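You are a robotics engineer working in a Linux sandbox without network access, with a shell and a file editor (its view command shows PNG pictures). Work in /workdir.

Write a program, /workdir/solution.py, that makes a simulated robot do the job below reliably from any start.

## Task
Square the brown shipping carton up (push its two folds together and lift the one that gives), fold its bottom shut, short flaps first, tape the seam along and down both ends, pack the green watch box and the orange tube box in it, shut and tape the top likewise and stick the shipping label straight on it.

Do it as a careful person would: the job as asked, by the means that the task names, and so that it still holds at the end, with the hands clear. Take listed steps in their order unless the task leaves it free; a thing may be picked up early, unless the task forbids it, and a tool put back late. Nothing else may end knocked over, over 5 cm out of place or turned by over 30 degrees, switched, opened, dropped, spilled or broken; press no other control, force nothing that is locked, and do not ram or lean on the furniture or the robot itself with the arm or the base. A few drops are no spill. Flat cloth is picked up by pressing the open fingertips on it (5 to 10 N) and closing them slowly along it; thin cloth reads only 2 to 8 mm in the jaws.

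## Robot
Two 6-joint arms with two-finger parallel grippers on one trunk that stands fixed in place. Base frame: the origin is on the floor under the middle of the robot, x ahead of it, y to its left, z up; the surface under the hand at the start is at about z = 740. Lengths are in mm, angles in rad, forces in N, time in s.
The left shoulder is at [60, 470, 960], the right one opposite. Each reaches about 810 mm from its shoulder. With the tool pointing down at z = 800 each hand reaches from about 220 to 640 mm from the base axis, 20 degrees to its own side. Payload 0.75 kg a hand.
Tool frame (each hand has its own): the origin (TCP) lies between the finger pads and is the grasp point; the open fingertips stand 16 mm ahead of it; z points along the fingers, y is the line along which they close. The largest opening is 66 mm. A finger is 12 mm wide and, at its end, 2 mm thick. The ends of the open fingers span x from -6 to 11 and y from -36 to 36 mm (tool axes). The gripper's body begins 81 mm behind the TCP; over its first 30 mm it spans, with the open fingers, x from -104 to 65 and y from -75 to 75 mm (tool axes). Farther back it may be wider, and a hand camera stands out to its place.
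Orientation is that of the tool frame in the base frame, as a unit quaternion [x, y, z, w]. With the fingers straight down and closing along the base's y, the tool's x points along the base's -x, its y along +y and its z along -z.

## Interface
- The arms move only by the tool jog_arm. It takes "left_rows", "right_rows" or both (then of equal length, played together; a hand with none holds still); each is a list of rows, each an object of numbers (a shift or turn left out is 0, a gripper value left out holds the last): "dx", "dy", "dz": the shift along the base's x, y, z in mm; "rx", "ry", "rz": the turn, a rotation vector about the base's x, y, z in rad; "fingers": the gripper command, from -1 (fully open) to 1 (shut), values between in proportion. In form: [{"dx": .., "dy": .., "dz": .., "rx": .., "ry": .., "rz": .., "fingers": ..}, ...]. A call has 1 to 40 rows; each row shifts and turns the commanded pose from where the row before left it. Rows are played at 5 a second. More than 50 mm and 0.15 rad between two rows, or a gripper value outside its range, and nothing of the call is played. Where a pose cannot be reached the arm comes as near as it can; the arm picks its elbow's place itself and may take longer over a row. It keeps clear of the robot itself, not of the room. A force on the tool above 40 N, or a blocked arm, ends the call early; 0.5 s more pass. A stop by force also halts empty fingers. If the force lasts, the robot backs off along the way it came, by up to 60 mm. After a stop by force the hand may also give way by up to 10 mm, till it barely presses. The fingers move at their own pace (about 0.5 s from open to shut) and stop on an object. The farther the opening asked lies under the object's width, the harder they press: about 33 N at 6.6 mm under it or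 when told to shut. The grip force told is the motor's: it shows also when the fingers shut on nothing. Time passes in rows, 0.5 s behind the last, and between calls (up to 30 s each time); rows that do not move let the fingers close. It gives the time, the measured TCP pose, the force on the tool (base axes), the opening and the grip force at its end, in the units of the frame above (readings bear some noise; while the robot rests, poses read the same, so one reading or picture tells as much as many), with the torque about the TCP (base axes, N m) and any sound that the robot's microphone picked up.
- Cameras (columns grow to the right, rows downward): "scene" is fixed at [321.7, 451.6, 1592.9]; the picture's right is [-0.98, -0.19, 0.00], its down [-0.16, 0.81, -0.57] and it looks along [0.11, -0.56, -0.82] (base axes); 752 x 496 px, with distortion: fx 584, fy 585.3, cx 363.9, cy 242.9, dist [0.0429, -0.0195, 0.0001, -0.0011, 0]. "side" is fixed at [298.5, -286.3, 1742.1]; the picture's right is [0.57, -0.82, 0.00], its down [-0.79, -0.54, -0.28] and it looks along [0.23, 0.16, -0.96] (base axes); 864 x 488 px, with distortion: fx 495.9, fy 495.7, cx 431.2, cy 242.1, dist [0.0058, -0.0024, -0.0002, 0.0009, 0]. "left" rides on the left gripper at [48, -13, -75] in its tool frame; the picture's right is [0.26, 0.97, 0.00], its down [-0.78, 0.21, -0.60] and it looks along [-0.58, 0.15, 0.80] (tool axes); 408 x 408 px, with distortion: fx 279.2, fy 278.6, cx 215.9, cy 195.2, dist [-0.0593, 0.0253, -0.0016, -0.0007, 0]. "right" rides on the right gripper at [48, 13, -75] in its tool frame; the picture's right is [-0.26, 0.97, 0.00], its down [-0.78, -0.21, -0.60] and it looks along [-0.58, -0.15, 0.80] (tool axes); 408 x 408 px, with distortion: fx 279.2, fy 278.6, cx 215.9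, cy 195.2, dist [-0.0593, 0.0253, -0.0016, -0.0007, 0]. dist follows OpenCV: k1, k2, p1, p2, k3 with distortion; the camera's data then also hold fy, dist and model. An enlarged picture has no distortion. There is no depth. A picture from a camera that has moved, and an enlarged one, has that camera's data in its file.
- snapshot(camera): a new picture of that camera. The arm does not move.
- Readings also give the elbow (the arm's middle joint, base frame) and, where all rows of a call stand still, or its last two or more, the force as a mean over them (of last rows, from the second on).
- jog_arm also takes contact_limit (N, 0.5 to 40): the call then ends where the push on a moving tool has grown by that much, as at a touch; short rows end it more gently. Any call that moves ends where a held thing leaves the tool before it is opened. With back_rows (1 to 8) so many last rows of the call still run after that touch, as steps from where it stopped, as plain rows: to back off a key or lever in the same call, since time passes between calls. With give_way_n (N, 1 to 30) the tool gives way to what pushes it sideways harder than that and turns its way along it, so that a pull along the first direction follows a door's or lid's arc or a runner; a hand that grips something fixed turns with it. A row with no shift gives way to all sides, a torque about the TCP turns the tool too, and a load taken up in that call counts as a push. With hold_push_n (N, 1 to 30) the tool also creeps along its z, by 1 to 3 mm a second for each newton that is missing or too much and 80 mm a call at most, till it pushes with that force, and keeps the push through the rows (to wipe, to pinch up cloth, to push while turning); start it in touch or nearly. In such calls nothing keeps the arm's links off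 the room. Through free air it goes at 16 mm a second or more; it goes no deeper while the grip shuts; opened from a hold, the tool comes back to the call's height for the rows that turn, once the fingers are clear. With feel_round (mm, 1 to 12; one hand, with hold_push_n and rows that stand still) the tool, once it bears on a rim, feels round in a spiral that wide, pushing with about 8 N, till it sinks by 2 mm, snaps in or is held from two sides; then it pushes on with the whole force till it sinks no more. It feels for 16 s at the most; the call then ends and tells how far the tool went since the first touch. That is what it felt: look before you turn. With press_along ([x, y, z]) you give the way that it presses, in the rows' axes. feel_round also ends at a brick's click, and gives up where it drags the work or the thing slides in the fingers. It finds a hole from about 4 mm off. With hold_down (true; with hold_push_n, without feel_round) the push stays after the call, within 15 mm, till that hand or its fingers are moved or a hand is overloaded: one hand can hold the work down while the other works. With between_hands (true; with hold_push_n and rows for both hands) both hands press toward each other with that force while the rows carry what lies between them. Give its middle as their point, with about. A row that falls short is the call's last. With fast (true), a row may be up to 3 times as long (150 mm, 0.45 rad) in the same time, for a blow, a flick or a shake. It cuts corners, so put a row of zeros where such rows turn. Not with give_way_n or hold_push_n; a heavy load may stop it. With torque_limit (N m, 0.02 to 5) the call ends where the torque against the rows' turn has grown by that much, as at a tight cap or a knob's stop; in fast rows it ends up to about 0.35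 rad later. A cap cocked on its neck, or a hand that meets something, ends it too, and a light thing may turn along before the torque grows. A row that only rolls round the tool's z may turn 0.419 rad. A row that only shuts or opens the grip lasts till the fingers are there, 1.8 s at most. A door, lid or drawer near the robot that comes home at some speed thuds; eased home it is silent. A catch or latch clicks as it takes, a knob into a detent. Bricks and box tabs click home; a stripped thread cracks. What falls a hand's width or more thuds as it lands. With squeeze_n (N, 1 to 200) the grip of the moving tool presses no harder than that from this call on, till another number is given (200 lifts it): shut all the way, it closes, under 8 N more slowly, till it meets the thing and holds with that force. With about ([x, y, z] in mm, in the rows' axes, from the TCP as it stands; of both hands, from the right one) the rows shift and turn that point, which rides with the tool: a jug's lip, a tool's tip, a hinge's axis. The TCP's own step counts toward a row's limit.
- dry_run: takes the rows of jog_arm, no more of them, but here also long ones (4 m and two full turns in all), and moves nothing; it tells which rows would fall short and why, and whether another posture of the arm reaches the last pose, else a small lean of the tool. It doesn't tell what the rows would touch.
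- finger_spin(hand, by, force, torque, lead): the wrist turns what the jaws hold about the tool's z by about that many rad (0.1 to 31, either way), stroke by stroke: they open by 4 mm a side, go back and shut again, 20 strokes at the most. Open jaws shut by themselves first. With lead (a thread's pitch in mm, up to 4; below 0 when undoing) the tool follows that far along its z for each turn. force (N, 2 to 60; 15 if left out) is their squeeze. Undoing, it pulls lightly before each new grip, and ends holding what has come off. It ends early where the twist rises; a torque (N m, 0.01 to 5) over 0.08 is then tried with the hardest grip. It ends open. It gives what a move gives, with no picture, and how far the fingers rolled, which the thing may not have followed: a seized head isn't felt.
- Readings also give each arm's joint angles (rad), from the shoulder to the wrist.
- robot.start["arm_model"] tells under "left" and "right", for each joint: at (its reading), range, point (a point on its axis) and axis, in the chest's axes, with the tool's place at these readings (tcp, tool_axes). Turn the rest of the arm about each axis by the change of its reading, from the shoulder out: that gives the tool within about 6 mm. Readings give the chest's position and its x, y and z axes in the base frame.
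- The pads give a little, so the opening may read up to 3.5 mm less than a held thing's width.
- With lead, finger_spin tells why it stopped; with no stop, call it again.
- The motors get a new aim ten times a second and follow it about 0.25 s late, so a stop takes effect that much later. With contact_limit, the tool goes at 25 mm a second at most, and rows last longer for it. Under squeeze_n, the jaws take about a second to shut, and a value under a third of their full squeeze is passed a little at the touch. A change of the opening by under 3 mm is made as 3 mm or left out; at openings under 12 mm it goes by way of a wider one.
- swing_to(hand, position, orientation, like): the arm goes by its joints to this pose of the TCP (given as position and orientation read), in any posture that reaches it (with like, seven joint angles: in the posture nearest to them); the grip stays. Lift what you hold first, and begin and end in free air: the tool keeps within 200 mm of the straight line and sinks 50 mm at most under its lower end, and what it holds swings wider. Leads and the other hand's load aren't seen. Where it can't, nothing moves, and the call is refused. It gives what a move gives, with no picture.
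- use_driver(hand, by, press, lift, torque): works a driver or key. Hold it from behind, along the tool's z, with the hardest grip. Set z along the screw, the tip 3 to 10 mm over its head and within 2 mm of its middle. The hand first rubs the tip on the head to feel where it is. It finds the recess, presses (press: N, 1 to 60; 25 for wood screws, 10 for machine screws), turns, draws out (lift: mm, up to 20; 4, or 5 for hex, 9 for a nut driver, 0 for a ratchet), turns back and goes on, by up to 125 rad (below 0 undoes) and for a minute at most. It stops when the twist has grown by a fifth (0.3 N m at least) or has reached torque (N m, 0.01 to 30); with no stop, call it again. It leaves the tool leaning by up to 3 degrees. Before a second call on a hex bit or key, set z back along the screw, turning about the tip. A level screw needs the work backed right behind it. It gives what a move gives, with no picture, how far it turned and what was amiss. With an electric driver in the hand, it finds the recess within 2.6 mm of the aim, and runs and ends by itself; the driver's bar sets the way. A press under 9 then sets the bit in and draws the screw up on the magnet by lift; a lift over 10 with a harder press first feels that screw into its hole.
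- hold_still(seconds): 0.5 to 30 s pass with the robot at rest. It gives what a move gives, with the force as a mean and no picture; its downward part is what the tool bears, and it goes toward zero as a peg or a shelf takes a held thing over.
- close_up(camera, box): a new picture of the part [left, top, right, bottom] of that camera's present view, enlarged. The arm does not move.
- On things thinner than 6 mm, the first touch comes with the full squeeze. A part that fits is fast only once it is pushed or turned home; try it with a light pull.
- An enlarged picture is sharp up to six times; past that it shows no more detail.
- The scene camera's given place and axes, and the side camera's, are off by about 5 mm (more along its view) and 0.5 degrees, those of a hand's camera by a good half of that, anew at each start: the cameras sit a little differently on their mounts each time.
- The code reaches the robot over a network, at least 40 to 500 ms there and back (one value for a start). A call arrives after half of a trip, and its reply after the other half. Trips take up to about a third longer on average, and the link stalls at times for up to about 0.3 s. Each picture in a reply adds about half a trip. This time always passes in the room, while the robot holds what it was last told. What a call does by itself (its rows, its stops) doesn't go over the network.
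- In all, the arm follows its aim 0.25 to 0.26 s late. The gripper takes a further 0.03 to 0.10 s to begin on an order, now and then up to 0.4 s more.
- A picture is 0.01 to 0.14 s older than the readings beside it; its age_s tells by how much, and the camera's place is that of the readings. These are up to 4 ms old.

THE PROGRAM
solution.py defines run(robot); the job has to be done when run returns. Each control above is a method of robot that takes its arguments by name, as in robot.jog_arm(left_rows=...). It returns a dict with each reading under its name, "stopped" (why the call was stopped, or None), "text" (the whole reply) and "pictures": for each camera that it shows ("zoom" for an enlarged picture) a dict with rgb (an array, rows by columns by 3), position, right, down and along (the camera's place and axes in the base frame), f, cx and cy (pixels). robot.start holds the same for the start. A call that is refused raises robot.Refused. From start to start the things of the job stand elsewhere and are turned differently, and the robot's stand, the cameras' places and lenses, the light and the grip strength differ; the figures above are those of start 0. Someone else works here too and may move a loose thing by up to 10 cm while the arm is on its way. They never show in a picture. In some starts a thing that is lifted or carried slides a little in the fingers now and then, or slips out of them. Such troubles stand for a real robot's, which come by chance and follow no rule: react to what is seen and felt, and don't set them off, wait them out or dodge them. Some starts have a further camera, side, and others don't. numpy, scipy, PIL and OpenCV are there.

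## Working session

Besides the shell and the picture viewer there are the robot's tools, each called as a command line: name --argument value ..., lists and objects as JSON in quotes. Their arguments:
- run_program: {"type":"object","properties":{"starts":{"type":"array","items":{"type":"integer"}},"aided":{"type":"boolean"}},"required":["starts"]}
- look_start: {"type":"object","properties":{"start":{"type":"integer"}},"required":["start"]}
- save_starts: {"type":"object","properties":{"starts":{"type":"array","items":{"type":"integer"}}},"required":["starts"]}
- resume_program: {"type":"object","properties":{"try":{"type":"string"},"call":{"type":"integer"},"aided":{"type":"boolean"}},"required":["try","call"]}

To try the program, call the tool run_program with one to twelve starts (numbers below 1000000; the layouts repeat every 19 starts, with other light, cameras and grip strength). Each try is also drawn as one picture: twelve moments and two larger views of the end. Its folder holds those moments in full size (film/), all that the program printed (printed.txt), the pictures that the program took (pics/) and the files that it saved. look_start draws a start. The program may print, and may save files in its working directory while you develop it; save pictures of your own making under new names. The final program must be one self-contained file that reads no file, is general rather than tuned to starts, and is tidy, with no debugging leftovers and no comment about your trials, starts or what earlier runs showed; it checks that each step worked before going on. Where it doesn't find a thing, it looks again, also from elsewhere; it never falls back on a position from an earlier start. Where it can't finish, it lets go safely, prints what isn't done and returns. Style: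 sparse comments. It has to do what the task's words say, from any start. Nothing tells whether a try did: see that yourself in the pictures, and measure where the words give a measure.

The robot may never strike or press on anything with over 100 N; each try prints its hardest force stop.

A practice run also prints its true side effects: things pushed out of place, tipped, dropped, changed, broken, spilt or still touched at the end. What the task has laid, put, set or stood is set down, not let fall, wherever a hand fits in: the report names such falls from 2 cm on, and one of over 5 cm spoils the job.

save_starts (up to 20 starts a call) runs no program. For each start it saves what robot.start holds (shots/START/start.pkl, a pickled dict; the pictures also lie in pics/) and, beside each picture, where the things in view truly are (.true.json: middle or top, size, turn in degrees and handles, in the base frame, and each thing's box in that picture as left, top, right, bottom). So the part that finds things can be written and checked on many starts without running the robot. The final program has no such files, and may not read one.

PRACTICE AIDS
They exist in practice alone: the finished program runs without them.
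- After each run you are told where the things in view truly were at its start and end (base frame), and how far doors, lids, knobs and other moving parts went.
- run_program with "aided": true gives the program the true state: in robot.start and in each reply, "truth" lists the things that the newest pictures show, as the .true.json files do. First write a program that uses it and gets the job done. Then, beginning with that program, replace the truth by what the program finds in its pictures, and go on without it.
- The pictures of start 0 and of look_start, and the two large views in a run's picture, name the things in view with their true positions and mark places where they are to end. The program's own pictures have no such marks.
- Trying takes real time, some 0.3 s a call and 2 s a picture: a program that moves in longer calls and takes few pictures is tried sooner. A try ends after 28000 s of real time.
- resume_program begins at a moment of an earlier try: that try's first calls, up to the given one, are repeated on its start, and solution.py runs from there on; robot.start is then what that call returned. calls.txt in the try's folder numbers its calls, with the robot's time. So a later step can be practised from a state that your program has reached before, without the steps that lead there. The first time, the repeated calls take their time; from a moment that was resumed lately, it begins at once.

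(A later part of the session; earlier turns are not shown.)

```bash
cd /workdir && cat src/00_* src/10_*
```

```text
import copy
import functools
import math
import numpy as np
import cv2
from scipy.ndimage import map_coordinates
from scipy.optimize import least_squares
from scipy.sparse.csgraph import dijkstra
from scipy.spatial.transform import Rotation

TABLE = 740.0
X, Y, Z = np.eye(3)
HANDS = ('left', 'right')
OPEN, SHUT = -1.0, 1.0
rad = math.radians


class Trouble(Exception):
    pass


def vec(*a):
    return np.array(a, float)


def norm(v):
    return float(np.linalg.norm(v))


def unit(v):
    return np.asarray(v, float) / norm(v)


def rot(v):
    return cv2.Rodrigues(np.asarray(v, float))[0]


def unrot(R):
    return Rotation.from_matrix(R).as_rotvec()


def rot_y(a):
    c, s = math.cos(a), math.sin(a)
    return np.array([[c, 0, s], [0, 1, 0], [-s, 0, c]])


def rot_z(a):
    c, s = math.cos(a), math.sin(a)
    return np.array([[c, -s, 0], [s, c, 0], [0, 0, 1]])


def wrap(a):
    return (a + math.pi) % (2 * math.pi) - math.pi


def frame(z, y):
    """Tool axes with the fingers along z, closing as nearly along y as they can."""
    z = unit(z)
    y = unit(np.asarray(y, float) - z * np.dot(y, z))
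    return np.column_stack([np.cross(y, z), y, z])


def pointing(d, pitch):
    return unit(d) * math.cos(rad(pitch)) - Z * math.sin(rad(pitch))


def chisel(d, pitch, flip=1):
    """Tool axes that point along d, pitch degrees down, with one finger above the other."""
    return frame(pointing(d, pitch), flip * pointing(d, pitch - 90))


def fork(d, pitch, flip=1):
    """Likewise with the fingers side by side; unflipped, the hand's camera is underneath."""
    return frame(pointing(d, pitch), flip * np.cross(Z, unit(d)))


def with_point(tip, P, R):
    """The pose that has this point of the tool at P."""
    return P - R @ tip, R


class Camera:
    def __init__(self, pic):
        self.rgb = pic.get('rgb')
        self.pos = np.array(pic['position'], float)
        u, _, v = np.linalg.svd(np.column_stack([pic['right'], pic['down'], pic['along']]))
        self.R = u @ v
        self.K = np.array([[pic['f'], 0, pic['cx']], [0, pic.get('fy', pic['f']), pic['cy']], [0, 0, 1.0]])
        self.dist = np.array(pic.get('dist', np.zeros(5)), float)

    def at(self, pos, R):
        c = Camera.__new__(Camera)
        c.__dict__.update(self.__dict__, pos=pos, R=R)
        return c

    def project(self, P):
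        c = (np.asarray(P, float) - self.pos) @ self.R
        z = np.maximum(c[..., 2], 1e-3)
        x, y = np.clip(c[..., 0] / z, -3, 3), np.clip(c[..., 1] / z, -3, 3)
        k1, k2, p1, p2, k3 = self.dist
        r2 = np.minimum(x * x + y * y, 1.5)
        s = 1 + r2 * (k1 + r2 * (k2 + r2 * k3))
        u = x * s + 2 * p1 * x * y + p2 * (r2 + 2 * x * x)
        v = y * s + p1 * (r2 + 2 * y * y) + 2 * p2 * x * y
        return np.stack([u * self.K[0, 0] + self.K[0, 2], v * self.K[1, 1] + self.K[1, 2]], -1)

    def rays(self, uv):
        uv = np.asarray(uv, float)
        n = cv2.undistortPoints(uv.reshape(-1, 1, 2), self.K, self.dist).reshape(-1, 2)
        d = np.c_[n, np.ones(len(n))] @ self.R.T
        return (d / np.linalg.norm(d, axis=1, keepdims=True)).reshape(uv.shape[:-1] + (3,))

    def on_level(self, uv, z):
        d = self.rays(uv)
        return self.pos + d * ((z - self.pos[2]) / d[..., 2])[..., None]

    def inside(self, uv, margin=0):
        h, w = self.rgb.shape[:2]
        return (uv.min(-1) >= margin) & (uv[..., 0] <= w - 1 - margin) & (uv[..., 1] <= h - 1 - margin)


class Arm:
    """One arm. Poses are true ones: the readings corrected by err, which the cameras find."""
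    UPPER, FORE, HAND = vec(59.55, 0, 300), 300.0, 199.8
    LOW = vec(-3.05, -1.81, 0.035, -3.05, -1.83, -3.05)
    HIGH = vec(3.05, 1.22, 3.10, 3.05, 2.19, 3.05)
    STIFF = vec(80, 480, 400, 65, 85, 15) * 1000  # N mm a rad
    FRICTION = vec(1.7, 10.5, 5, 2.7, 3.3, 2) / 1000

    def __init__(self, name, start):
        self.name = name
        self.side = side = 1 if name == 'left' else -1
        self.shoulder = np.array(start['chest position']) + vec(60, 470 * side, 0)
        self.sign = vec(-side, 1, 1, -side, 1, -side)
        self.err = np.zeros(17)  # joint offsets, base shift, base tilt, camera shift, camera turn
        self.slack = np.zeros(6)
        self.tip = np.zeros(3)  # the point of the tool that presses
        self.held = solids()
        self.weight = 0.0, np.zeros(3)  # of what it holds, and where that bears
        self.read(start)
        self.resync()
        if name in start.get('pictures', {}):
            self.lens = Camera(start['pictures'][name])
            p, R = self.chain(self.q)[:2]
            self.mount = R.T @ (self.lens.pos - p), R.T @ self.lens.R

    def read(self, reply):
        n = self.name
        q = np.array(reply[n + '_joint angles'])[[0, 1, 3, 4, 5, 6]]
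        self.q = self.joints(np.array(reply[n + '_position']), Rotation.from_quat(reply[n + '_orientation']).as_matrix(), q)[0]
        if abs(self.q - q).max() > 0.02:
            self.q = q
        self.force = np.array(reply[n + '_force'])
        self.opening, self.squeeze = reply[n + '_opening'], reply[n + '_grip_force']

    def resync(self):
        self.bias = np.zeros(6)
        self.aim = self.chain(self.q + self.sag(self.q) + self.FRICTION * self.slack)[:2]
        self.goal_q, self.load = self.q.copy(), np.zeros(3)

    def chain(self, q):
        a = q * self.sign
        R = rot_z(a[0]) @ rot_y(a[1])
        elbow = self.shoulder + R @ self.UPPER
        R = R @ rot_y(a[2])
        wrist = elbow + R[:, 2] * self.FORE
        R = R @ rot_z(a[3]) @ rot_y(a[4]) @ rot_z(a[5])
        return wrist + R[:, 2] * self.HAND, R, elbow, wrist

    def sag(self, q):
        p, R, elbow, wrist = self.chain(q)
        out = rot_z(q[0] * self.sign[0])[:, 0]
        hand = p + R @ vec(-15, 0, -100) - wrist
        moment = np.cross(hand, -Z) @ unit(wrist - elbow) * self.sign[3]
        return vec(0, -4 - 0.029 * (wrist - self.shoulder) @ out,
                   5.7 - 0.047 * (wrist - elbow) @ out - 0.033 * hand @ out, -0.067 * moment, 0, 0) / 1000

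    def jacobian(self, q, tip):
        points = [p + R @ tip for p, R, _, _ in map(self.chain, q + np.vstack([np.zeros(6), 1e-4 * np.eye(6)]))]
        return (np.array(points[1:]) - points[0]).T / 1e-4

    def joints(self, p, R, near):
        """Joint angles for a pose, nearest to near, and the room left to their limits (rad)."""
        d = p - R[:, 2] * self.HAND - self.shoulder
        upper, slant = norm(self.UPPER), math.atan2(self.UPPER[0], self.UPPER[2])
        c = (d @ d - upper ** 2 - self.FORE ** 2) / (2 * upper * self.FORE)
        bend = math.acos(min(1, max(-1, c)))
        a0 = math.atan2(d[1], d[0])
        a1 = math.atan2(math.hypot(d[0], d[1]), d[2]) - slant
        a1 -= math.atan2(self.FORE * math.sin(bend), upper + self.FORE * math.cos(bend))
        M = (rot_z(a0) @ rot_y(a1 + bend + slant)).T @ R
        both = [self.sign * vec(a0, a1, bend + slant, math.atan2(s * M[1, 2], s * M[0, 2]),
                                s * math.acos(min(1, max(-1, M[2, 2]))), math.atan2(s * M[2, 1], -s * M[2, 0]))
                for s in (1, -1)]
        q = min((near + wrap(q - near) for q in both), key=lambda q: abs(q - near).sum() + 2 * (q[4] * near[4] < 0))
        return q, min((q - self.LOW).min(), (self.HIGH - q).min(), 2 * (1 - c))

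    def place(self, q, err=None):
        e = self.err if err is None else err
        p, R = self.chain(q + e[:6])[:2]
        B = rot([e[9], e[10], 0])
        return B @ (p - self.shoulder) + self.shoulder + e[6:9], B @ R

    def solve(self, p, R, near=None):
        e = self.err
        B = rot([e[9], e[10], 0]).T
        near = self.goal_q if near is None else near
        q, room = self.joints(B @ (p - self.shoulder - e[6:9]) + self.shoulder, B @ R, near + e[:6])
        q = q - e[:6]
        return q, min(room, (q - self.LOW).min(), (self.HIGH - q).min())

    def shifted(self, q, d):
        """The posture with the TCP shifted by d and the wrist's joints as they are."""
        q, p = q.copy(), self.place(q)[0] + d
        for _ in range(6):
            q[:3] += np.linalg.solve(self.jacobian(q, 0 * Z)[:, :3], p - self.place(q)[0])
        return q

    def trace(self, poses, q):
        """Follows the poses from posture q: the least room to a limit or to a straight wrist (rad), and the last posture."""
        least = 1.0
        for (p0, R0), (p1, R1) in zip(poses[:1] + poses, poses):
            r = unrot(R1 @ R0.T)
            n = math.ceil(max(norm(p1 - p0) / 60, norm(r) / 0.25, 0.5))
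            for t in np.arange(1, n + 1) / n:
                q, room = self.solve(p0 + t * (p1 - p0), rot(t * r) @ R0, q)
                least = min(least, room, abs(q[4] + self.err[4]) - 0.25, abs(q[4]) - 0.2)
        return least, q

    def postures(self, poses):
        """The two postures in which these poses can be begun, each with its room."""
        q = self.solve(*poses[0], vec(0, 0.3, 1.3, 0, 1.2, 0))[0]
        other = self.solve(*poses[0], np.r_[q[:3], wrap(q[3] + math.pi), -q[4], wrap(q[5] + math.pi)])[0]
        return [(q, self.trace(poses, q)[0]) for q in (q, other)]

    def posture(self, poses):
        return max(self.postures(poses), key=lambda t: min(t[1], 0.12) - 0.04 * (t[0][4] < 0))

    def camera(self, q, err=None):
        e = self.err if err is None else err
        p, R = self.place(q, e)
        return p + R @ (self.mount[0] + e[11:14]), R @ rot(e[14:17]) @ self.mount[1]

    @property
    def pose(self):
        return self.place(self.q)

    @property
    def goal(self):
        return self.place(self.goal_q)

    @property
    def point(self):
        return self.pose[0] + self.pose[1] @ self.tip

    @property
    def lag(self):
        return self.goal[0] + self.goal[1] @ self.tip - self.point

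    def more(self, axes=np.eye(3), most=20):
        """The load that would make up the tip's present lag along these axes."""
        A = np.atleast_2d(axes)
        J = self.jacobian(self.q, self.tip)
        f = self.load + A.T @ A @ np.linalg.inv(J / self.STIFF @ J.T + 0.2 * np.eye(3)) @ A.T @ A @ self.lag
        along = A.T @ A @ f
        return f - along * max(0, 1 - most / max(norm(along), 1e-6))

    def lead(self, q, load):
        strain = sum(f @ self.jacobian(q, at) for f, at in ((load, self.tip), (self.weight[0] * Z, self.weight[1])) if f.any()) / self.STIFF
        return self.sag(q) + self.FRICTION * self.slack + strain

    def row(self, q, load):
        """The jog row that brings the joints to q, with their sag and friction made up for."""
        self.slack = np.clip(self.slack + (q - self.goal_q) / 0.002, -1, 1)
        self.bias *= math.exp(-abs(q - self.goal_q).max() / 0.5)
        p, R = self.chain(q + self.lead(q, load) + self.bias)[:2]
        d, r = p - self.aim[0], unrot(R @ self.aim[1].T)
        k = min(1, 49 / max(norm(d), 1), 0.147 / max(norm(r), 0.01))
        self.aim = self.aim[0] + k * d, rot(k * r) @ self.aim[1]
        self.goal_q, self.load = q, load
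        return dict(zip(('dx', 'dy', 'dz', 'rx', 'ry', 'rz'), map(float, k * np.r_[d, r])))


class Rig:
    def __init__(self, robot):
        self.robot = robot
        self.arms = {h: Arm(h, robot.start) for h in HANDS}
        self.left, self.right = self.arms['left'], self.arms['right']
        self.fixed = {n: Camera(p) for n, p in robot.start.get('pictures', {}).items() if n not in HANDS}
        self.fixed_err = {n: np.zeros(6) for n in self.fixed}
        self.sounds = []

    def heard(self, reply):
        self.sounds += [word for line in reply.get('text', '').split('\n') if line.startswith('heard') for word in ('rip', 'snap') if word in line]
        if 'left_position' in reply:
            for arm in self.arms.values():
                arm.read(reply)
        return reply

    def play(self, joints, grips=None, loads=None, ramp=3, **options):
        """joints: arm -> joint angles row by row; grips: arm -> gripper value; loads: arm -> force to press with."""
        n = max(map(len, joints.values()))
        share = np.minimum(1, np.arange(1, n + 1) / min(n, ramp))[:, None]
        loads = {arm: (loads or {}).get(arm, arm.load) for arm in joints}
        loads = {arm: f if np.ndim(f) == 2 else arm.load + share * (f - arm.load) for arm, f in loads.items()}
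        for first in range(0, n, 40):
            rows = {}
            for arm, qs in joints.items():
                grip = np.broadcast_to((grips or {}).get(arm, np.nan), n)
                rows[arm.name + '_rows'] = [
                    dict(arm.row(qs[min(i, len(qs) - 1)], loads[arm][i]), **({} if np.isnan(grip[i]) else {'fingers': float(grip[i])}))
                    for i in range(first, min(n, first + 40))]
            reply = self.heard(self.robot.jog_arm(**rows, **options))
            why = reply['stopped'] or ('out of reach' if 'out of reach' in reply['text'] else None)
            if why:
                for arm in self.arms.values():
                    if arm in joints or 'now the measured' in why:
                        arm.resync()
                return why
        return None

    def move(self, ways, grips=None, loads=None, step=30, turn=0.1, rest=0, **options):
        """ways: arm -> poses (p, R), joined by straight lines; the arms' lists run in step. A load is one force, or one a pose."""
        at, ends = {arm: arm.goal for arm in ways}, [0]
        joints = {arm: [arm.goal_q] for arm in ways}
        for i in range(max(map(len, ways.values()))):
            legs = {}
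            for arm, way in ways.items():
                p, R = (old if new is None else new for old, new in zip(at[arm], way[min(i, len(way) - 1)]))
                legs[arm] = at[arm], p - at[arm][0], unrot(R @ at[arm][1].T)
                at[arm] = np.asarray(p, float), R
            n = max(math.ceil(max(norm(d) / step, norm(r) / turn, 0.01) - 1e-6) for _, d, r in legs.values())
            for arm, ((p, R), d, r) in legs.items():
                for t in np.arange(1, n + 1) / n:
                    q, room = arm.solve(p + t * d, rot(t * r) @ R, joints[arm][-1])
                    if room < 0:
                        raise Trouble('the %s hand cannot reach %s' % (arm.name, np.round(p + t * d)))
                    joints[arm].append(q)
            ends.append(ends[-1] + n)
        rows = np.arange(1, ends[-1] + rest + 1)
        loads = {arm: f if np.ndim(f) == 1 else np.column_stack([np.interp(rows, ends, c) for c in np.vstack([arm.load, f]).T])
                 for arm, f in (loads or {}).items()}
        return self.play({arm: qs[1:] + qs[-1:] * rest for arm, qs in joints.items()}, grips, loads, **options)

    def go(self, arm, p=None, R=None, grip=None, **options):
        return self.move({arm: [(p, R)]}, None if grip is None else {arm: grip}, **options)

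    def shift(self, arm, d, **options):
        return self.go(arm, arm.goal[0] + d, **options)

    def sweep(self, arm, way, grip=None):
        """way: joint angles, joined by straight lines in joint space."""
        grips, joints, q0 = None if grip is None else {arm: grip}, [], arm.goal_q

        def towards(a, b):
            fine = [arm.chain(a + (b - a) * t)[:2] for t in np.linspace(0, 1, 9)]
            n = max(max(norm(v[0] - u[0]) / 38, norm(unrot(v[1] @ u[1].T)) / 0.125) for u, v in zip(fine, fine[1:]))
            n = max(1, math.ceil(max(8 * n, abs(b - a).max() / 0.2)))
            return [a + (b - a) * t for t in np.arange(1, n + 1) / n]

        for q1 in way:
            if q0[4] * q1[4] < 0:
                straight = q0 + (q1 - q0) * q0[4] / (q0[4] - q1[4])
                bent = vec(0, 0, 0, 0, math.copysign(0.22, q0[4]), 0)
                why = self.play({arm: joints + towards(q0, straight + bent)}, grips) or self.swing(arm, straight - bent)
                if why:
                    return why
                joints, q0 = [], straight - bent
            joints += towards(q0, q1)
            q0 = q1
        return self.play({arm: joints}, grips)

    def swing(self, arm, q):
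        """Goes to q by the joints: the only way through the straight wrist."""
        arm.slack = np.clip(arm.slack + (q - arm.goal_q) / 0.002, -1, 1)
        aimed = q + arm.lead(q, arm.load) + arm.bias
        p, R = arm.chain(aimed)[:2]
        try:
            reply = self.heard(self.robot.swing_to(hand=arm.name, position=p.tolist(), orientation=Rotation.from_matrix(R).as_quat().tolist(),
                                                   like=np.insert(aimed, 2, 0).tolist()))
        except self.robot.Refused as why:
            raise Trouble('the %s wrist cannot swing over (%s)' % (arm.name, why))
        arm.aim, arm.goal_q = (p, R), q
        if reply['stopped']:
            arm.resync()
        return reply['stopped']

    def settle(self, *arms, within=1.2, tries=3):
        """In free air: close in on the goal."""
        for _ in range(tries):
            off = [a for a in arms if norm(a.pose[0] - a.goal[0]) > within]
            if not off:
                break
            goals = {a: [a.goal_q] for a in off}
            for a in off:
                aimed = a.joints(*a.aim, a.q)[0]
                a.bias = aimed - a.q - a.lead(a.q, a.load)
                a.goal_q = a.q.copy()
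            self.play(goals)

    def look(self, name):
        """A picture, with its camera at the true place."""
        cam = Camera(self.heard(self.robot.snapshot(camera=name))['pictures'][name])
        if name in HANDS:
            arm = self.arms[name]
            R = cam.R @ arm.mount[1].T
            cam.q = arm.joints(cam.pos - R @ arm.mount[0], R, arm.q)[0]
            return cam.at(*arm.camera(cam.q))
        return self.corrected(name, cam)

    def corrected(self, name, cam, err=None):
        e, given = self.fixed_err[name] if err is None else err, getattr(cam, 'given', cam)
        cam = cam.at(given.pos + e[:3], rot(e[3:]) @ given.R)
        cam.given = given
        return cam

    def zoom(self, name, P, half):
        """An enlarged picture from a fixed camera of half mm around P."""
        cam = self.corrected(name, self.fixed[name])
        h, w = cam.rgb.shape[:2]
        s = min(half * cam.K[0, 0] / norm(P - cam.pos), h / 2)
        u, v = np.clip(cam.project(P), s, (w - s, h - s))
        box = [int(u - s), int(v - s), int(u + s), int(v + s)]
        return self.corrected(name, Camera(self.heard(self.robot.close_up(camera=name, box=box))['pictures']['zoom']))
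```

```bash
cd /workdir && cat src/20_* src/25_* src/50_* src/55_*
```

```text
def corners(x, y, z):
    return np.array([(a, b, c) for a in x for b in y for c in z], float)


def solids(*shapes):
    """Convex solids, each as its eight corners and its three axes."""
    return np.array([np.vstack([points, np.eye(3)]) for points in shapes]).reshape(-1, 11, 3)


def placed(parts, p, R):
    parts = parts @ R.T
    parts[:, :8] += p
    return parts


def block(centre, R, size):
    return placed(solids(corners(*np.outer(size, (-0.5, 0.5)))), centre, R)


def gaps(A, B, far=60.0):
    """The distance, or a little less, from each solid of A to the nearest of B; below 0 they overlap."""
    low_a, high_a, low_b, high_b = A[:, None, :8].min(2), A[:, None, :8].max(2), B[:, :8].min(1), B[:, :8].max(1)
    rough = np.minimum(far, np.linalg.norm(np.maximum(0, np.maximum(low_a - high_b, low_b - high_a)), axis=-1))
    i, j = np.nonzero(rough < far)
    if len(i):
        a, b = A[i], B[j]
        across = np.cross(a[:, 8:, None], b[:, None, 8:]).reshape(-1, 9, 3) + 1e-7
        axes = np.concatenate([a[:, 8:], b[:, 8:], across / np.linalg.norm(across, axis=-1, keepdims=True)], 1)
        pa, pb = axes @ a[:, :8].transpose(0, 2, 1), axes @ b[:, :8].transpose(0, 2, 1)
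        apart = np.maximum(pa.min(2) - pb.max(2), pb.min(2) - pa.max(2)).max(1)
        rough[i, j] = np.where(rough[i, j] > 0, np.maximum(apart, rough[i, j]), apart)
    return np.minimum(far, rough.min(1, initial=far))


FINGER_CUTS = [corners((-w, w), (0, t), (z,)) for z, w, t in ((16, 6, 2), (-8, 14, 17), (-32, 22, 32), (-81, 32, 38))]
FINGER = [np.vstack(pair) for pair in zip(FINGER_CUTS, FINGER_CUTS[1:])]
FINGERS = 2 * len(FINGER)


@functools.lru_cache(None)
def hand_solids(name, opening):
    """The fingers and the gripper's body in the tool frame."""
    side = 1 if name == 'left' else -1
    return solids(*[(piece + opening / 2 * Y) * (1, s, 1) for piece in FINGER for s in (1, -1)],
                  corners((-33, 33), (-75, 75), (-128, -81)), corners((33, 65), (-13 * side - 16, -13 * side + 16), (-111, -79)),
                  corners((-104, -33), (-30, 30), (-111, -85)), corners((-118, -33), (-30, 30), (-145, -111)),
                  corners((-35, 35), (-40, 40), (-228, -128)))


def arm_solids(arm, q=None, opening=None):
    """The hand, what it holds, the forearm and the upper arm."""
    q = arm.q if q is None else q
    elbow, wrist = arm.chain(q + arm.err[:6])[2:]
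    side = rot_z(q[0] * arm.sign[0])[:, 1]
    hand = np.concatenate([hand_solids(arm.name, round(arm.opening if opening is None else opening)), arm.held])
    links = [block((a + b) / 2, frame(b - a, side), (w, w, norm(b - a) + 50)) for a, b, w in ((elbow, wrist, 80), (arm.shoulder, elbow, 120))]
    return np.concatenate([placed(hand, *arm.place(q))] + links)


TRUNK = solids(corners((-300, 160), (-700, 700), (0, 845)),
               *[corners((-45, 165), (y - 105, y + 105), (0, 1000)) for y in (-470, 470)])


def clearance(arm, qs, things, opening=None, skip=0):
    """For each posture, the arm's distance from the things and its hand's from the trunk; skip leaves out the foremost solids."""
    parts = np.array([arm_solids(arm, q, gap) for q, gap in zip(qs, np.broadcast_to(opening, len(qs)))])
    return np.minimum(gaps(parts[:, skip:].reshape(-1, 11, 3), things).reshape(len(qs), -1).min(1),
                      gaps(parts[:, :-2].reshape(-1, 11, 3), TRUNK).reshape(len(qs), -1).min(1) - 10)


def find_way(arm, q0, q1, things, opening=None, allowed=lambda q: True, margin=28):
    """Postures that lead from q0 to q1 clear of the things, or None."""
    weight = vec(500, 450, 350, 130, 200, 90)
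    ends = np.minimum(margin, clearance(arm, [q0, q1], things, opening)) - 3

    def free(a, b):
        qs = a + np.linspace(0, 1, int(norm((b - a) * weight) / 22) + 3)[1:-1, None] * (b - a)
        need = np.minimum(*[end + 0.15 * np.linalg.norm((qs - q) * weight, axis=1) for end, q in zip(ends, (q0, q1))])
        return all(map(allowed, qs)) and (clearance(arm, qs, things, opening) >= np.minimum(margin, need)).all()

    if free(q0, q1):
        return [q1]
    nodes, rng = [], np.random.default_rng(0)
    low, high = arm.LOW + vec(0.1, 0.1, 0.5, 0.1, 2.15 if min(q0[4], q1[4]) > 0 else 0.1, 0.1), arm.HIGH - 0.1
    for q in (q0, q1):
        p, R = arm.place(q)
        home = unit((arm.shoulder - p) * (1, 1, 0))
        for d in (60 * Z, 140 * Z, 240 * Z, -70 * R[:, 2], 90 * (Z - R[:, 2]), 90 * (Z + home), 190 * (Z + home), 120 * home):
            node, room = arm.solve(p + d, R, q)
            nodes += [node] * int(room > 0.02)
    for spread in (0.15, 0.35, 0.7):
        mix = rng.uniform(0, 1, (40, 1))
        nodes += list(np.clip(q0 + mix * (q1 - q0) + rng.normal(0, spread, (40, 6)) - (0, spread, 0, 0, 0, 0), low, high))
        nodes = [q for q, gap in zip(nodes, clearance(arm, nodes, things, opening)) if gap > min(margin, ends.min() + 10) and allowed(q)]
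        points = np.array([q0, q1] + nodes)
        cost = np.linalg.norm((points[:, None] - points) * weight, axis=2) + 60
        cost[0, 1] = cost[1, 0] = 0
        known = set()
        for _ in range(150):
            before = dijkstra(cost, indices=1, return_predecessors=True)[1]
            if before[0] < 0:
                break
            way = [0]
            while way[-1] != 1:
                way.append(before[way[-1]])
            for i, j in zip(way, way[1:]):
                if (i, j) not in known and not free(points[i], points[j]):
                    cost[i, j] = cost[j, i] = 0
                    break
                known.add((i, j))
            else:
                return list(points[way[1:]])
    return None


def paint(cam, parts, margin=0):
    """The pixels that these solids cover."""
    mask = np.zeros(cam.rgb.shape[:2], np.uint8)
    for P in parts[:, :8]:
        depth = (P - cam.pos) @ cam.R[:, 2] - 12
        if depth.max() > 0:
            A, B, a, b = P[depth > 0], P[depth <= 0], depth[depth > 0], depth[depth <= 0]
            t = (a[:, None] / (a[:, None] - b))[..., None]
            P = np.vstack([A, (A[:, None] + t * (B - A[:, None])).reshape(-1, 3)])
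            c = (P - cam.pos) @ cam.R
            uv = c[:, :2] / c[:, 2:] * np.diag(cam.K)[:2] + cam.K[:2, 2]
            cv2.fillConvexPoly(mask, cv2.convexHull(np.round(uv).astype(np.int32)), 1)
    return cv2.dilate(mask, np.ones((2 * margin + 1,) * 2)) > 0


LONG, SHORT, HEIGHT, FLAP, CARD = 210.0, 150.0, 106.0, 76.0, 3.5
SPAN = LONG + SHORT
FAR, LEFT, NEAR, RIGHT = range(4)


class Carton:
    """The opened carton. Its frame lies in the middle of the upper rim, x along the seam. Flap angles: 0 straight, 90 shut."""

    def __init__(self, p, R, skew=0.0, upper=(0, 0, 0, 0), lower=(0, 0, 0, 0)):
        self.p, self.R, self.skew = np.array(p, float), R, skew
        self.upper, self.lower = np.array(upper, float), np.array(lower, float)

    def but(self, **changes):
        return Carton(**{**self.__dict__, **changes})

    @property
    def yaw(self):
        return math.atan2(self.R[1, 0], self.R[0, 0])

    @property
    def pose(self):
        return vec(*self.p[:2], self.yaw)

    def moved(self, pose):
        return self.but(p=vec(*pose[:2], self.p[2]), R=rot_z(pose[2]))

    def solid(self):
        return block(self.at(0, 0, 2 - HEIGHT / 2), self.R, (LONG + 12, SHORT + 12, HEIGHT + 14))

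    def at(self, *P):
        return self.p + self.R @ vec(*P)

    def heading(self, degrees):
        return self.R @ rot_z(rad(degrees))[:, 0]

    def hinge(self, side):
        """The middle of a wall's upper crease, its direction, the wall's outward normal and half its length."""
        across = self.heading(90 - self.skew)
        arms = [self.R[:, 0] * LONG / 2, across * SHORT / 2, -self.R[:, 0] * LONG / 2, -across * SHORT / 2]
        along = unit(arms[(side + 1) % 4])
        return self.p + arms[side] - self.R[:, 2] * 4 * (side % 2 == 0), along, np.cross(along, self.R[:, 2]), norm(arms[(side + 1) % 4])

    def on_flap(self, side, angle, r, aside=0.0, off=CARD):
        """The point r from the crease and off from the inner face, and the flap's outward normal."""
        p, along, out, _ = self.hinge(side)
        c, s = math.cos(rad(angle)), math.sin(rad(angle))
        normal = c * out + s * self.R[:, 2]
        return p + r * (c * self.R[:, 2] - s * out) + aside * along + off * normal, normal

    def panels(self):
        """Solids for the four walls, the upper flaps and the lower flaps."""
        walls, flaps, up = [], [[], []], self.R[:, 2]
        for side in range(4):
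            p, along, out, half = self.hinge(side)
            tall = HEIGHT - 8 * (side % 2 == 0)
            walls.append(block(p + (CARD * out - tall * up) / 2, frame(up, out), (2 * half, CARD, tall)))
            for end, angle, crease, way in ((0, self.upper[side], p, up), (1, self.lower[side], p - tall * up, -up)):
                c, s = math.cos(rad(angle)), math.sin(rad(angle))
                d, normal = c * way - s * out, c * out + s * way
                flaps[end].append(block(crease + (FLAP * d + CARD * normal) / 2, frame(d, normal), (2 * half - 7, CARD, FLAP)))
        return np.concatenate(walls + flaps[0] + flaps[1])


# The tape gun in its own frame: lying on its side, x from the handle to the roller, z up.
ROLLER, ROLLER_RADIUS = vec(141.5, -50.5, 0), 12.0
GUN = solids(corners((-153, -27), (-30, -6), (-18, 18)), corners((-20, 90), (-47, 63), (-29, 29)), corners((90, 153), (-62, -20), (-29, 27)))

GOODS = {'green': vec(90, 55, 42), 'orange': vec(105, 38, 38)}
LABEL, FEEDER, BOARD = vec(114, 76), vec(118, 120, 75), vec(190, 160, 9)
LEAFLET = solids(*[corners((x, 97), (-210, 210), (0, z)) for x, z in ((-96, 50), (-63, 120), (-17, 190), (30, 265))])


TIP = vec(0, 0, 16)
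WORK = grid((300, 580), (-380, 20), TABLE + 40, 57)
WEDGE = 33  # degrees between a finger's pad and its back


class Hands:
    """Moves that keep clear of the known things."""

    def __init__(self, robot):
        self.rig = Rig(robot)
        self.left, self.right = self.rig.left, self.rig.right
        self.things, self.poses, self.floors, self.grey = {}, {}, {}, {}
        self.rng = np.random.default_rng(0)
        self.carton = self.carried = None
        self.tried = set()

    def around(self, arm, without=(), extra=()):
        parts = [solids()] + [s for name, s in self.things.items() if name not in without] + list(extra)
        if self.carton and 'carton' not in without:
            parts.append(self.carton.panels())
        if 'arm' not in without:
            parts.append(arm_solids(self.left if arm is self.right else self.right))
        return np.concatenate(parts)

    def rate(self, arm, way, things, opening=None, skip=0, enough=20, at_end=solids()):
        """How much room a way leaves, in mm or the like, and the posture to begin it in."""
        q, room = arm.posture(way)
        if room < 0:
            return -100 + room, q
        qs = [q]
        for pose in way[1:]:
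            qs.append(arm.solve(*pose, qs[-1])[0])
        return min(enough, 150 * room, clearance(arm, qs, things, opening, skip).min(), clearance(arm, qs[-1:], at_end, np.ravel(opening)[-1])[0]), q

    def best(self, arm, way_for, options, things, **how):
        """The earliest option whose way leaves ample room, else the roomiest: the room, the option, its way and its posture."""
        best, top = None, -1e9
        for i, option in enumerate(options):
            way = way_for(*option)
            room, q = self.rate(arm, way, things, **how)
            score = room - 0.1 * i - 5 * (q[4] < 0) - 0.3 * abs(q - arm.goal_q).sum()
            if score > top:
                best, top = (room, option, way, q), score
            if top >= how.get('enough', 20) - 1 - 0.1 * i:
                break
        return best

    def choose(self, arm, way_for, options, things, least=2, **how):
        best = self.best(arm, way_for, options, things, **how)
        self.chosen(arm, way_for, best)
        if best[0] < least:
            raise Trouble('the %s hand has no room' % arm.name)
        return best[1:]

    def chosen(self, arm, way_for, best):
        pass

    def travel(self, arm, q, grip=None, without=(), allowed=lambda q: True):
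        opening = arm.opening if grip is None else max(arm.opening, 33 * (1 - grip))
        way = find_way(arm, arm.goal_q, q, self.around(arm, without), opening, allowed)
        if way is None:
            raise Trouble('no free way for the %s hand' % arm.name)
        why = self.rig.sweep(arm, way, grip)
        if why or abs(arm.q - q).max() > 0.2:
            raise Trouble('the %s hand was held up (%s)' % (arm.name, why))

    def hold(self, arm, parts):
        p, R = arm.pose
        arm.held = placed(parts, -R.T @ p, R.T)

    def leave(self, arm, *shifts, grip=None, step=15):
        """Takes the load off and draws the hand away, nearer to its shoulder where it would be out of reach."""
        p, R = arm.goal
        way, home = [], unit((arm.shoulder - p) * (1, 1, 0))
        for d in shifts:
            way.append(next(((p + d + k * home, R) for k in range(0, 60, 4) if arm.solve(p + d + k * home, R)[1] > 0.005), (p, R)))
        self.rig.move({arm: way}, None if grip is None else {arm: grip}, {arm: 0 * Z}, step=step)

    def share(self, name, points, postures={}):
        """How many of the points a camera would see."""
        rig = self.rig
        if name in HANDS:
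            arm = rig.arms[name]
            cam = arm.lens.at(*arm.camera(postures.get(arm, arm.q)))
        else:
            cam = rig.corrected(name, rig.fixed[name])
        parts = np.concatenate([in_sight(arm, cam, postures.get(arm, arm.q)) for arm in rig.arms.values()])
        return np.mean(cam.inside(cam.project(points), 5) & ~hidden(cam.pos, points, parts))

    def park(self, arm, grip=None):
        """Out of the other arm's way and of the fixed cameras' sight."""
        postures = [arm.solve(vec(x, y * arm.side, z), fork(X, 90), vec(0, 0, 1.5, 0, 1.5, 0))[0]
                    for x, y, z in ((300, 380, 1080), (260, 300, 1120), (300, 560, 1080), (240, 700, 1100))]
        worth = [sum(self.share(name, WORK, {arm: q}) for name in self.rig.fixed) - 0.04 * i for i, q in enumerate(postures)]
        q = postures[np.argmax(worth)]
        if abs(q - arm.goal_q).max() > 0.01:
            self.travel(arm, q, grip)


# How each thing looks, the region in which it is sought, the step of the search and the yaws.
SOUGHT = {'flat': (flat_model(), (280, -520), (640, 120), 20, np.arange(0, 180, 8)),
          'leaflet': (leaflet_model(), (650, -520), (960, 120), 20, np.arange(-30, 31, 6)),
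          'gun': (gun_model(), (280, -780), (620, -250), 12, np.arange(-40, 41, 8)),
          'label': (label_model(), (440, -160), (720, 360), 10, np.arange(-48, 49, 8)),
          'green': (box_model('green'), (210, -130), (600, 420), 9, np.arange(0, 360, 15)),
          'orange': (box_model('orange'), (210, -130), (600, 420), 8, np.arange(0, 360, 15)),
          'board': (board_model(), (270, -60), (540, 360), 15, np.arange(-40, 41, 8))}
SHAPES = {'flat': block(6 * Z, np.eye(3), (SPAN, 258, 12)), 'leaflet': LEAFLET, 'gun': placed(GUN, 29 * Z, np.eye(3)),
          'label': np.concatenate([block(vec(26, 0, FEEDER[2] / 2), np.eye(3), FEEDER), block(FEEDER[2] * Z, np.eye(3), (*LABEL, 2))]),
          'board': block(BOARD[2] / 2 * Z, np.eye(3), BOARD),
          **{name: block((BOARD[2] + size[2] / 2) * Z, np.eye(3), size) for name, size in GOODS.items()}}


class Surveying(Hands):
    def view(self, name, P=None, half=0):
        cam = self.rig.zoom(name, P, half) if half and name not in HANDS else self.rig.look(name)
        free = free_view(self.rig, cam)
        if name not in self.grey:
            self.grey[name] = table_tone(cam, free)
        return View(cam, free, self.grey[name])

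    def views(self, points, least=0.25):
        """Pictures from all cameras that see enough of these points."""
        middle = points.mean(0)
        half = np.linalg.norm(points - middle, axis=1).max() + 70
        near = [h for h in HANDS if norm(self.rig.arms[h].point - middle) < 520]
        return [self.view(name, middle, half) for name in [*self.rig.fixed, *near] if self.share(name, points) >= least]

    def watch(self, arm, points, distance, anew=False, steep=False):
        """Takes the hand to where its camera sees the points and the arm hides few of them from the fixed cameras."""
        postures = view_postures(arm, points.mean(0), distance, self.rng, 0.4 if steep else 0.85) + [arm.goal_q] * (not anew and not steep)
        ways = np.array([norm((q - arm.goal_q) * (3, 3, 2, 1, 1.5, 0.7)) for q in postures])
        picks = np.argsort(abs(ways - 2.5 * anew))[:50]
        gap = clearance(arm, [postures[i] for i in picks], self.around(arm), 66)
        worth = {i: sum((1.5 if name == arm.name else 1) * self.share(name, points, {arm: postures[i]}) for name in (arm.name, *self.rig.fixed))
                 - 0.12 * abs(ways[i] - 2.5 * anew) for i in picks[gap > 35]}
        if worth and ways[max(worth, key=worth.get)]:
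            self.travel(arm, postures[max(worth, key=worth.get)], None if len(arm.held) else OPEN)

    def lay(self, name, pose):
        self.poses[name] = pose
        self.things[name] = placed(SHAPES[name], on_table(pose, 0 * Z), rot_z(pose[2]))

    def match(self, name, views, near=None):
        """The thing's pose in these pictures, first sought near its last place, or None."""
        model, low, high, step, yaws = SOUGHT[name]
        others = np.concatenate([solids()] + [self.things[n] for n in self.poses if n != name and n in self.things and (n != 'board') and (name not in GOODS or n not in GOODS)])
        views = [view.without(others) for view in views]
        for wide in [False] * (near is not None) + [True]:
            guesses = model.search(views, low, high, step, np.radians(yaws)) if wide else [near]
            if name == 'flat' and wide:
                guesses = [guesses[0], guesses[0] + (0, 0, math.pi)]
            pose, clear, shown = model.fit(views, guesses, 1.5 * step)
            if name in GOODS:  # it may rest on the board, on the table or on both
                fits = {floor: box_model(name, floor).fit(views, [pose], 8) for floor in (9, 4, 0)}
                self.floors[name] = max(fits, key=lambda floor: fits[floor][1] + 0.003 * floor)
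                pose, clear, shown = fits[self.floors[name]]
            like = model.resemblance(views, pose)
            self.matched(name, views, pose, clear, shown, like)
            if clear > (0.3 if name == 'leaflet' else 0.38) and shown > 0.4 and like > 0.15:
                return vec(*pose[:2], wrap(pose[2]))
        return None

    def matched(self, *found):
        pass

    def find(self, name, arm, first=0, distance=340):
        """Looks for a thing from where the hands are, and then from elsewhere."""
        _, low, high, _, _ = SOUGHT[name]
        for attempt in range(first, 5):
            if name in self.poses and attempt < 2:
                points = self.things[name][:, :8].reshape(-1, 3)
                points = np.vstack([points, (points + points.mean(0)) / 2])
            else:
                points, distance = grid(*(np.array([low, high]).T * 0.8 + np.add(low, high)[:, None] * 0.1), TABLE + 30, 70), 430
            if attempt:
                self.watch(arm, points, distance, attempt > 1)
            self.seen = self.views(points)
            pose = self.match(name, self.seen, self.poses.get(name))
            if pose is not None:
                self.lay(name, pose)
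                return pose
        raise Trouble('the %s is not to be seen' % name)

    def still_there(self, name):
        """A last look from close by, before the hand closes in."""
        before = self.poses[name]
        pose = self.match(name, self.views(block_edges(self.things[name], 40)[:, :3]), before)
        if pose is not None and (norm((pose - before)[:2]) > 9 or abs(math.sin(pose[2] - before[2])) > 0.12):
            self.lay(name, pose)
            raise Trouble('the %s has been moved' % name)

    def carton_points(self):
        return inner_points(self.carton.panels()[:8], 90)

    def see_carton(self, arm, bends=True):
        """Measures the opened carton; the hand goes to look, and looks again from elsewhere if need be."""
        for attempt in range(5):
            points = self.carton_points()
            self.watch(arm, np.vstack([points, WORK[::3]]) if attempt > 1 else points, 400 + 20 * attempt, attempt > 0)
            self.seen = self.views(points)
            for wide in (False, True):
                box, clear, shown = fit_carton(self.seen, self.carton, wide, bends)
                self.fitted(box, clear, shown, arm)
                if clear > 0.31 - 0.02 * attempt and shown > 0.6:
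                    self.carton = box
                    return
        raise Trouble('the carton is not to be seen standing')

    def fitted(self, *found):
        pass

    def carton_still_there(self):
        self.seen = self.views(self.carton_points())
        box, clear, shown = fit_carton(self.seen, self.carton, bends=False)
        self.fitted(box, clear, shown, None)
        if shown > 0.5 and (clear < 0.2 or norm((box.pose - self.carton.pose) * (1, 1, 100)) > 10):
            raise Trouble('the carton has been moved')

    def calibrate(self):
        """Finds the arms' and cameras' errors from pictures of the flat carton."""
        rig = self.rig

        def sight(name, pose, wide):
            cam = self.view(name, on_table(pose, 0 * Z), 270).cam
            found = match_flat(cam, free_view(rig, cam), pose, wide)
            return [(name, cam, found)] if found else []

        pose = self.poses['flat']
        for _ in range(3):
            sights = [s for name in rig.fixed for s in sight(name, pose, 18)]
            for arm, side in ((self.left, 1), (self.right, -1)):
                target = on_table(pose, side * np.clip(-200 - side * pose[1], 0, 100) * np.sign(math.sin(pose[2])) * X)
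                postures = view_postures(arm, target, 335, self.rng)
                self.park(self.right if arm is self.left else self.left)
                postures = telling_views(arm, [q for q, gap in zip(postures, clearance(arm, postures, self.around(arm), 66)) if gap > 40], 6)
                while postures:
                    self.travel(arm, postures.pop(int(np.argmin([abs(q - arm.goal_q).sum() for q in postures]))), OPEN)
                    sights += sight(arm.name, pose, 48)
            self.watch(self.right, on_table(pose, grid((-170, 170), (-120, 120), 5, 60)), 430)
            now = self.match('flat', [self.view(name) for name in rig.fixed], pose)
            if now is not None and norm((now - pose) * (1, 1, 200)) > 12:
                pose = now
            elif min(sum(name == hand for name, _, _ in sights) for hand in HANDS) >= 4:
                pose, misfit = self.adjust(pose, sights)
                if max(misfit) < 1.5:
                    return self.lay('flat', pose)
        raise Trouble('the arms could not be measured against the cameras')

    def adjust(self, pose, sights):
        return adjust(self.rig, pose, sights)

    def survey(self):
        rig, left, right = self.rig, self.left, self.right
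        self.things = {'table': solids(corners((180, 1100), (-900, 900), (300, TABLE))), 'unseen': solids(corners((180, 1100), (-900, 900), (TABLE, TABLE + 90))),
                       'leaflet': solids(corners((620, 1100), (-700, 300), (TABLE, TABLE + 265)))}
        self.park(left)
        for attempt in range(3):
            self.watch(right, WORK, 430, attempt > 0)
            views = [self.view(name) for name in rig.fixed]
            for name in ('flat', 'leaflet'):
                pose = self.match(name, views)
                if pose is not None:
                    self.lay(name, pose)
            if 'flat' in self.poses:
                break
        else:
            raise Trouble('the flat carton is not to be seen')
        self.calibrate()
        seen = []
        for arm, names, region in ((right, ['gun'], grid((320, 600), (-680, -400), TABLE + 30, 70)),
                                   (left, ['label', 'green', 'orange', 'board'], grid((280, 640), (-20, 300), TABLE + 30, 70))):
            self.watch(arm, region, 420)
            views = self.views(region)
            seen += views
            for name in names:
                pose = self.match(name, views)
                self.lay(name, self.find(name, arm, 1) if pose is None else pose)
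        seen += [self.view(name) for name in rig.fixed]
        pose = self.match('leaflet', seen, self.poses.get('leaflet'))
        if pose is not None:
            self.lay('leaflet', pose)
        self.edge = table_edge([view.without(np.concatenate([self.things[name] for name in self.poses])) for view in seen])
        del self.things['unseen']
        self.park(left)
```

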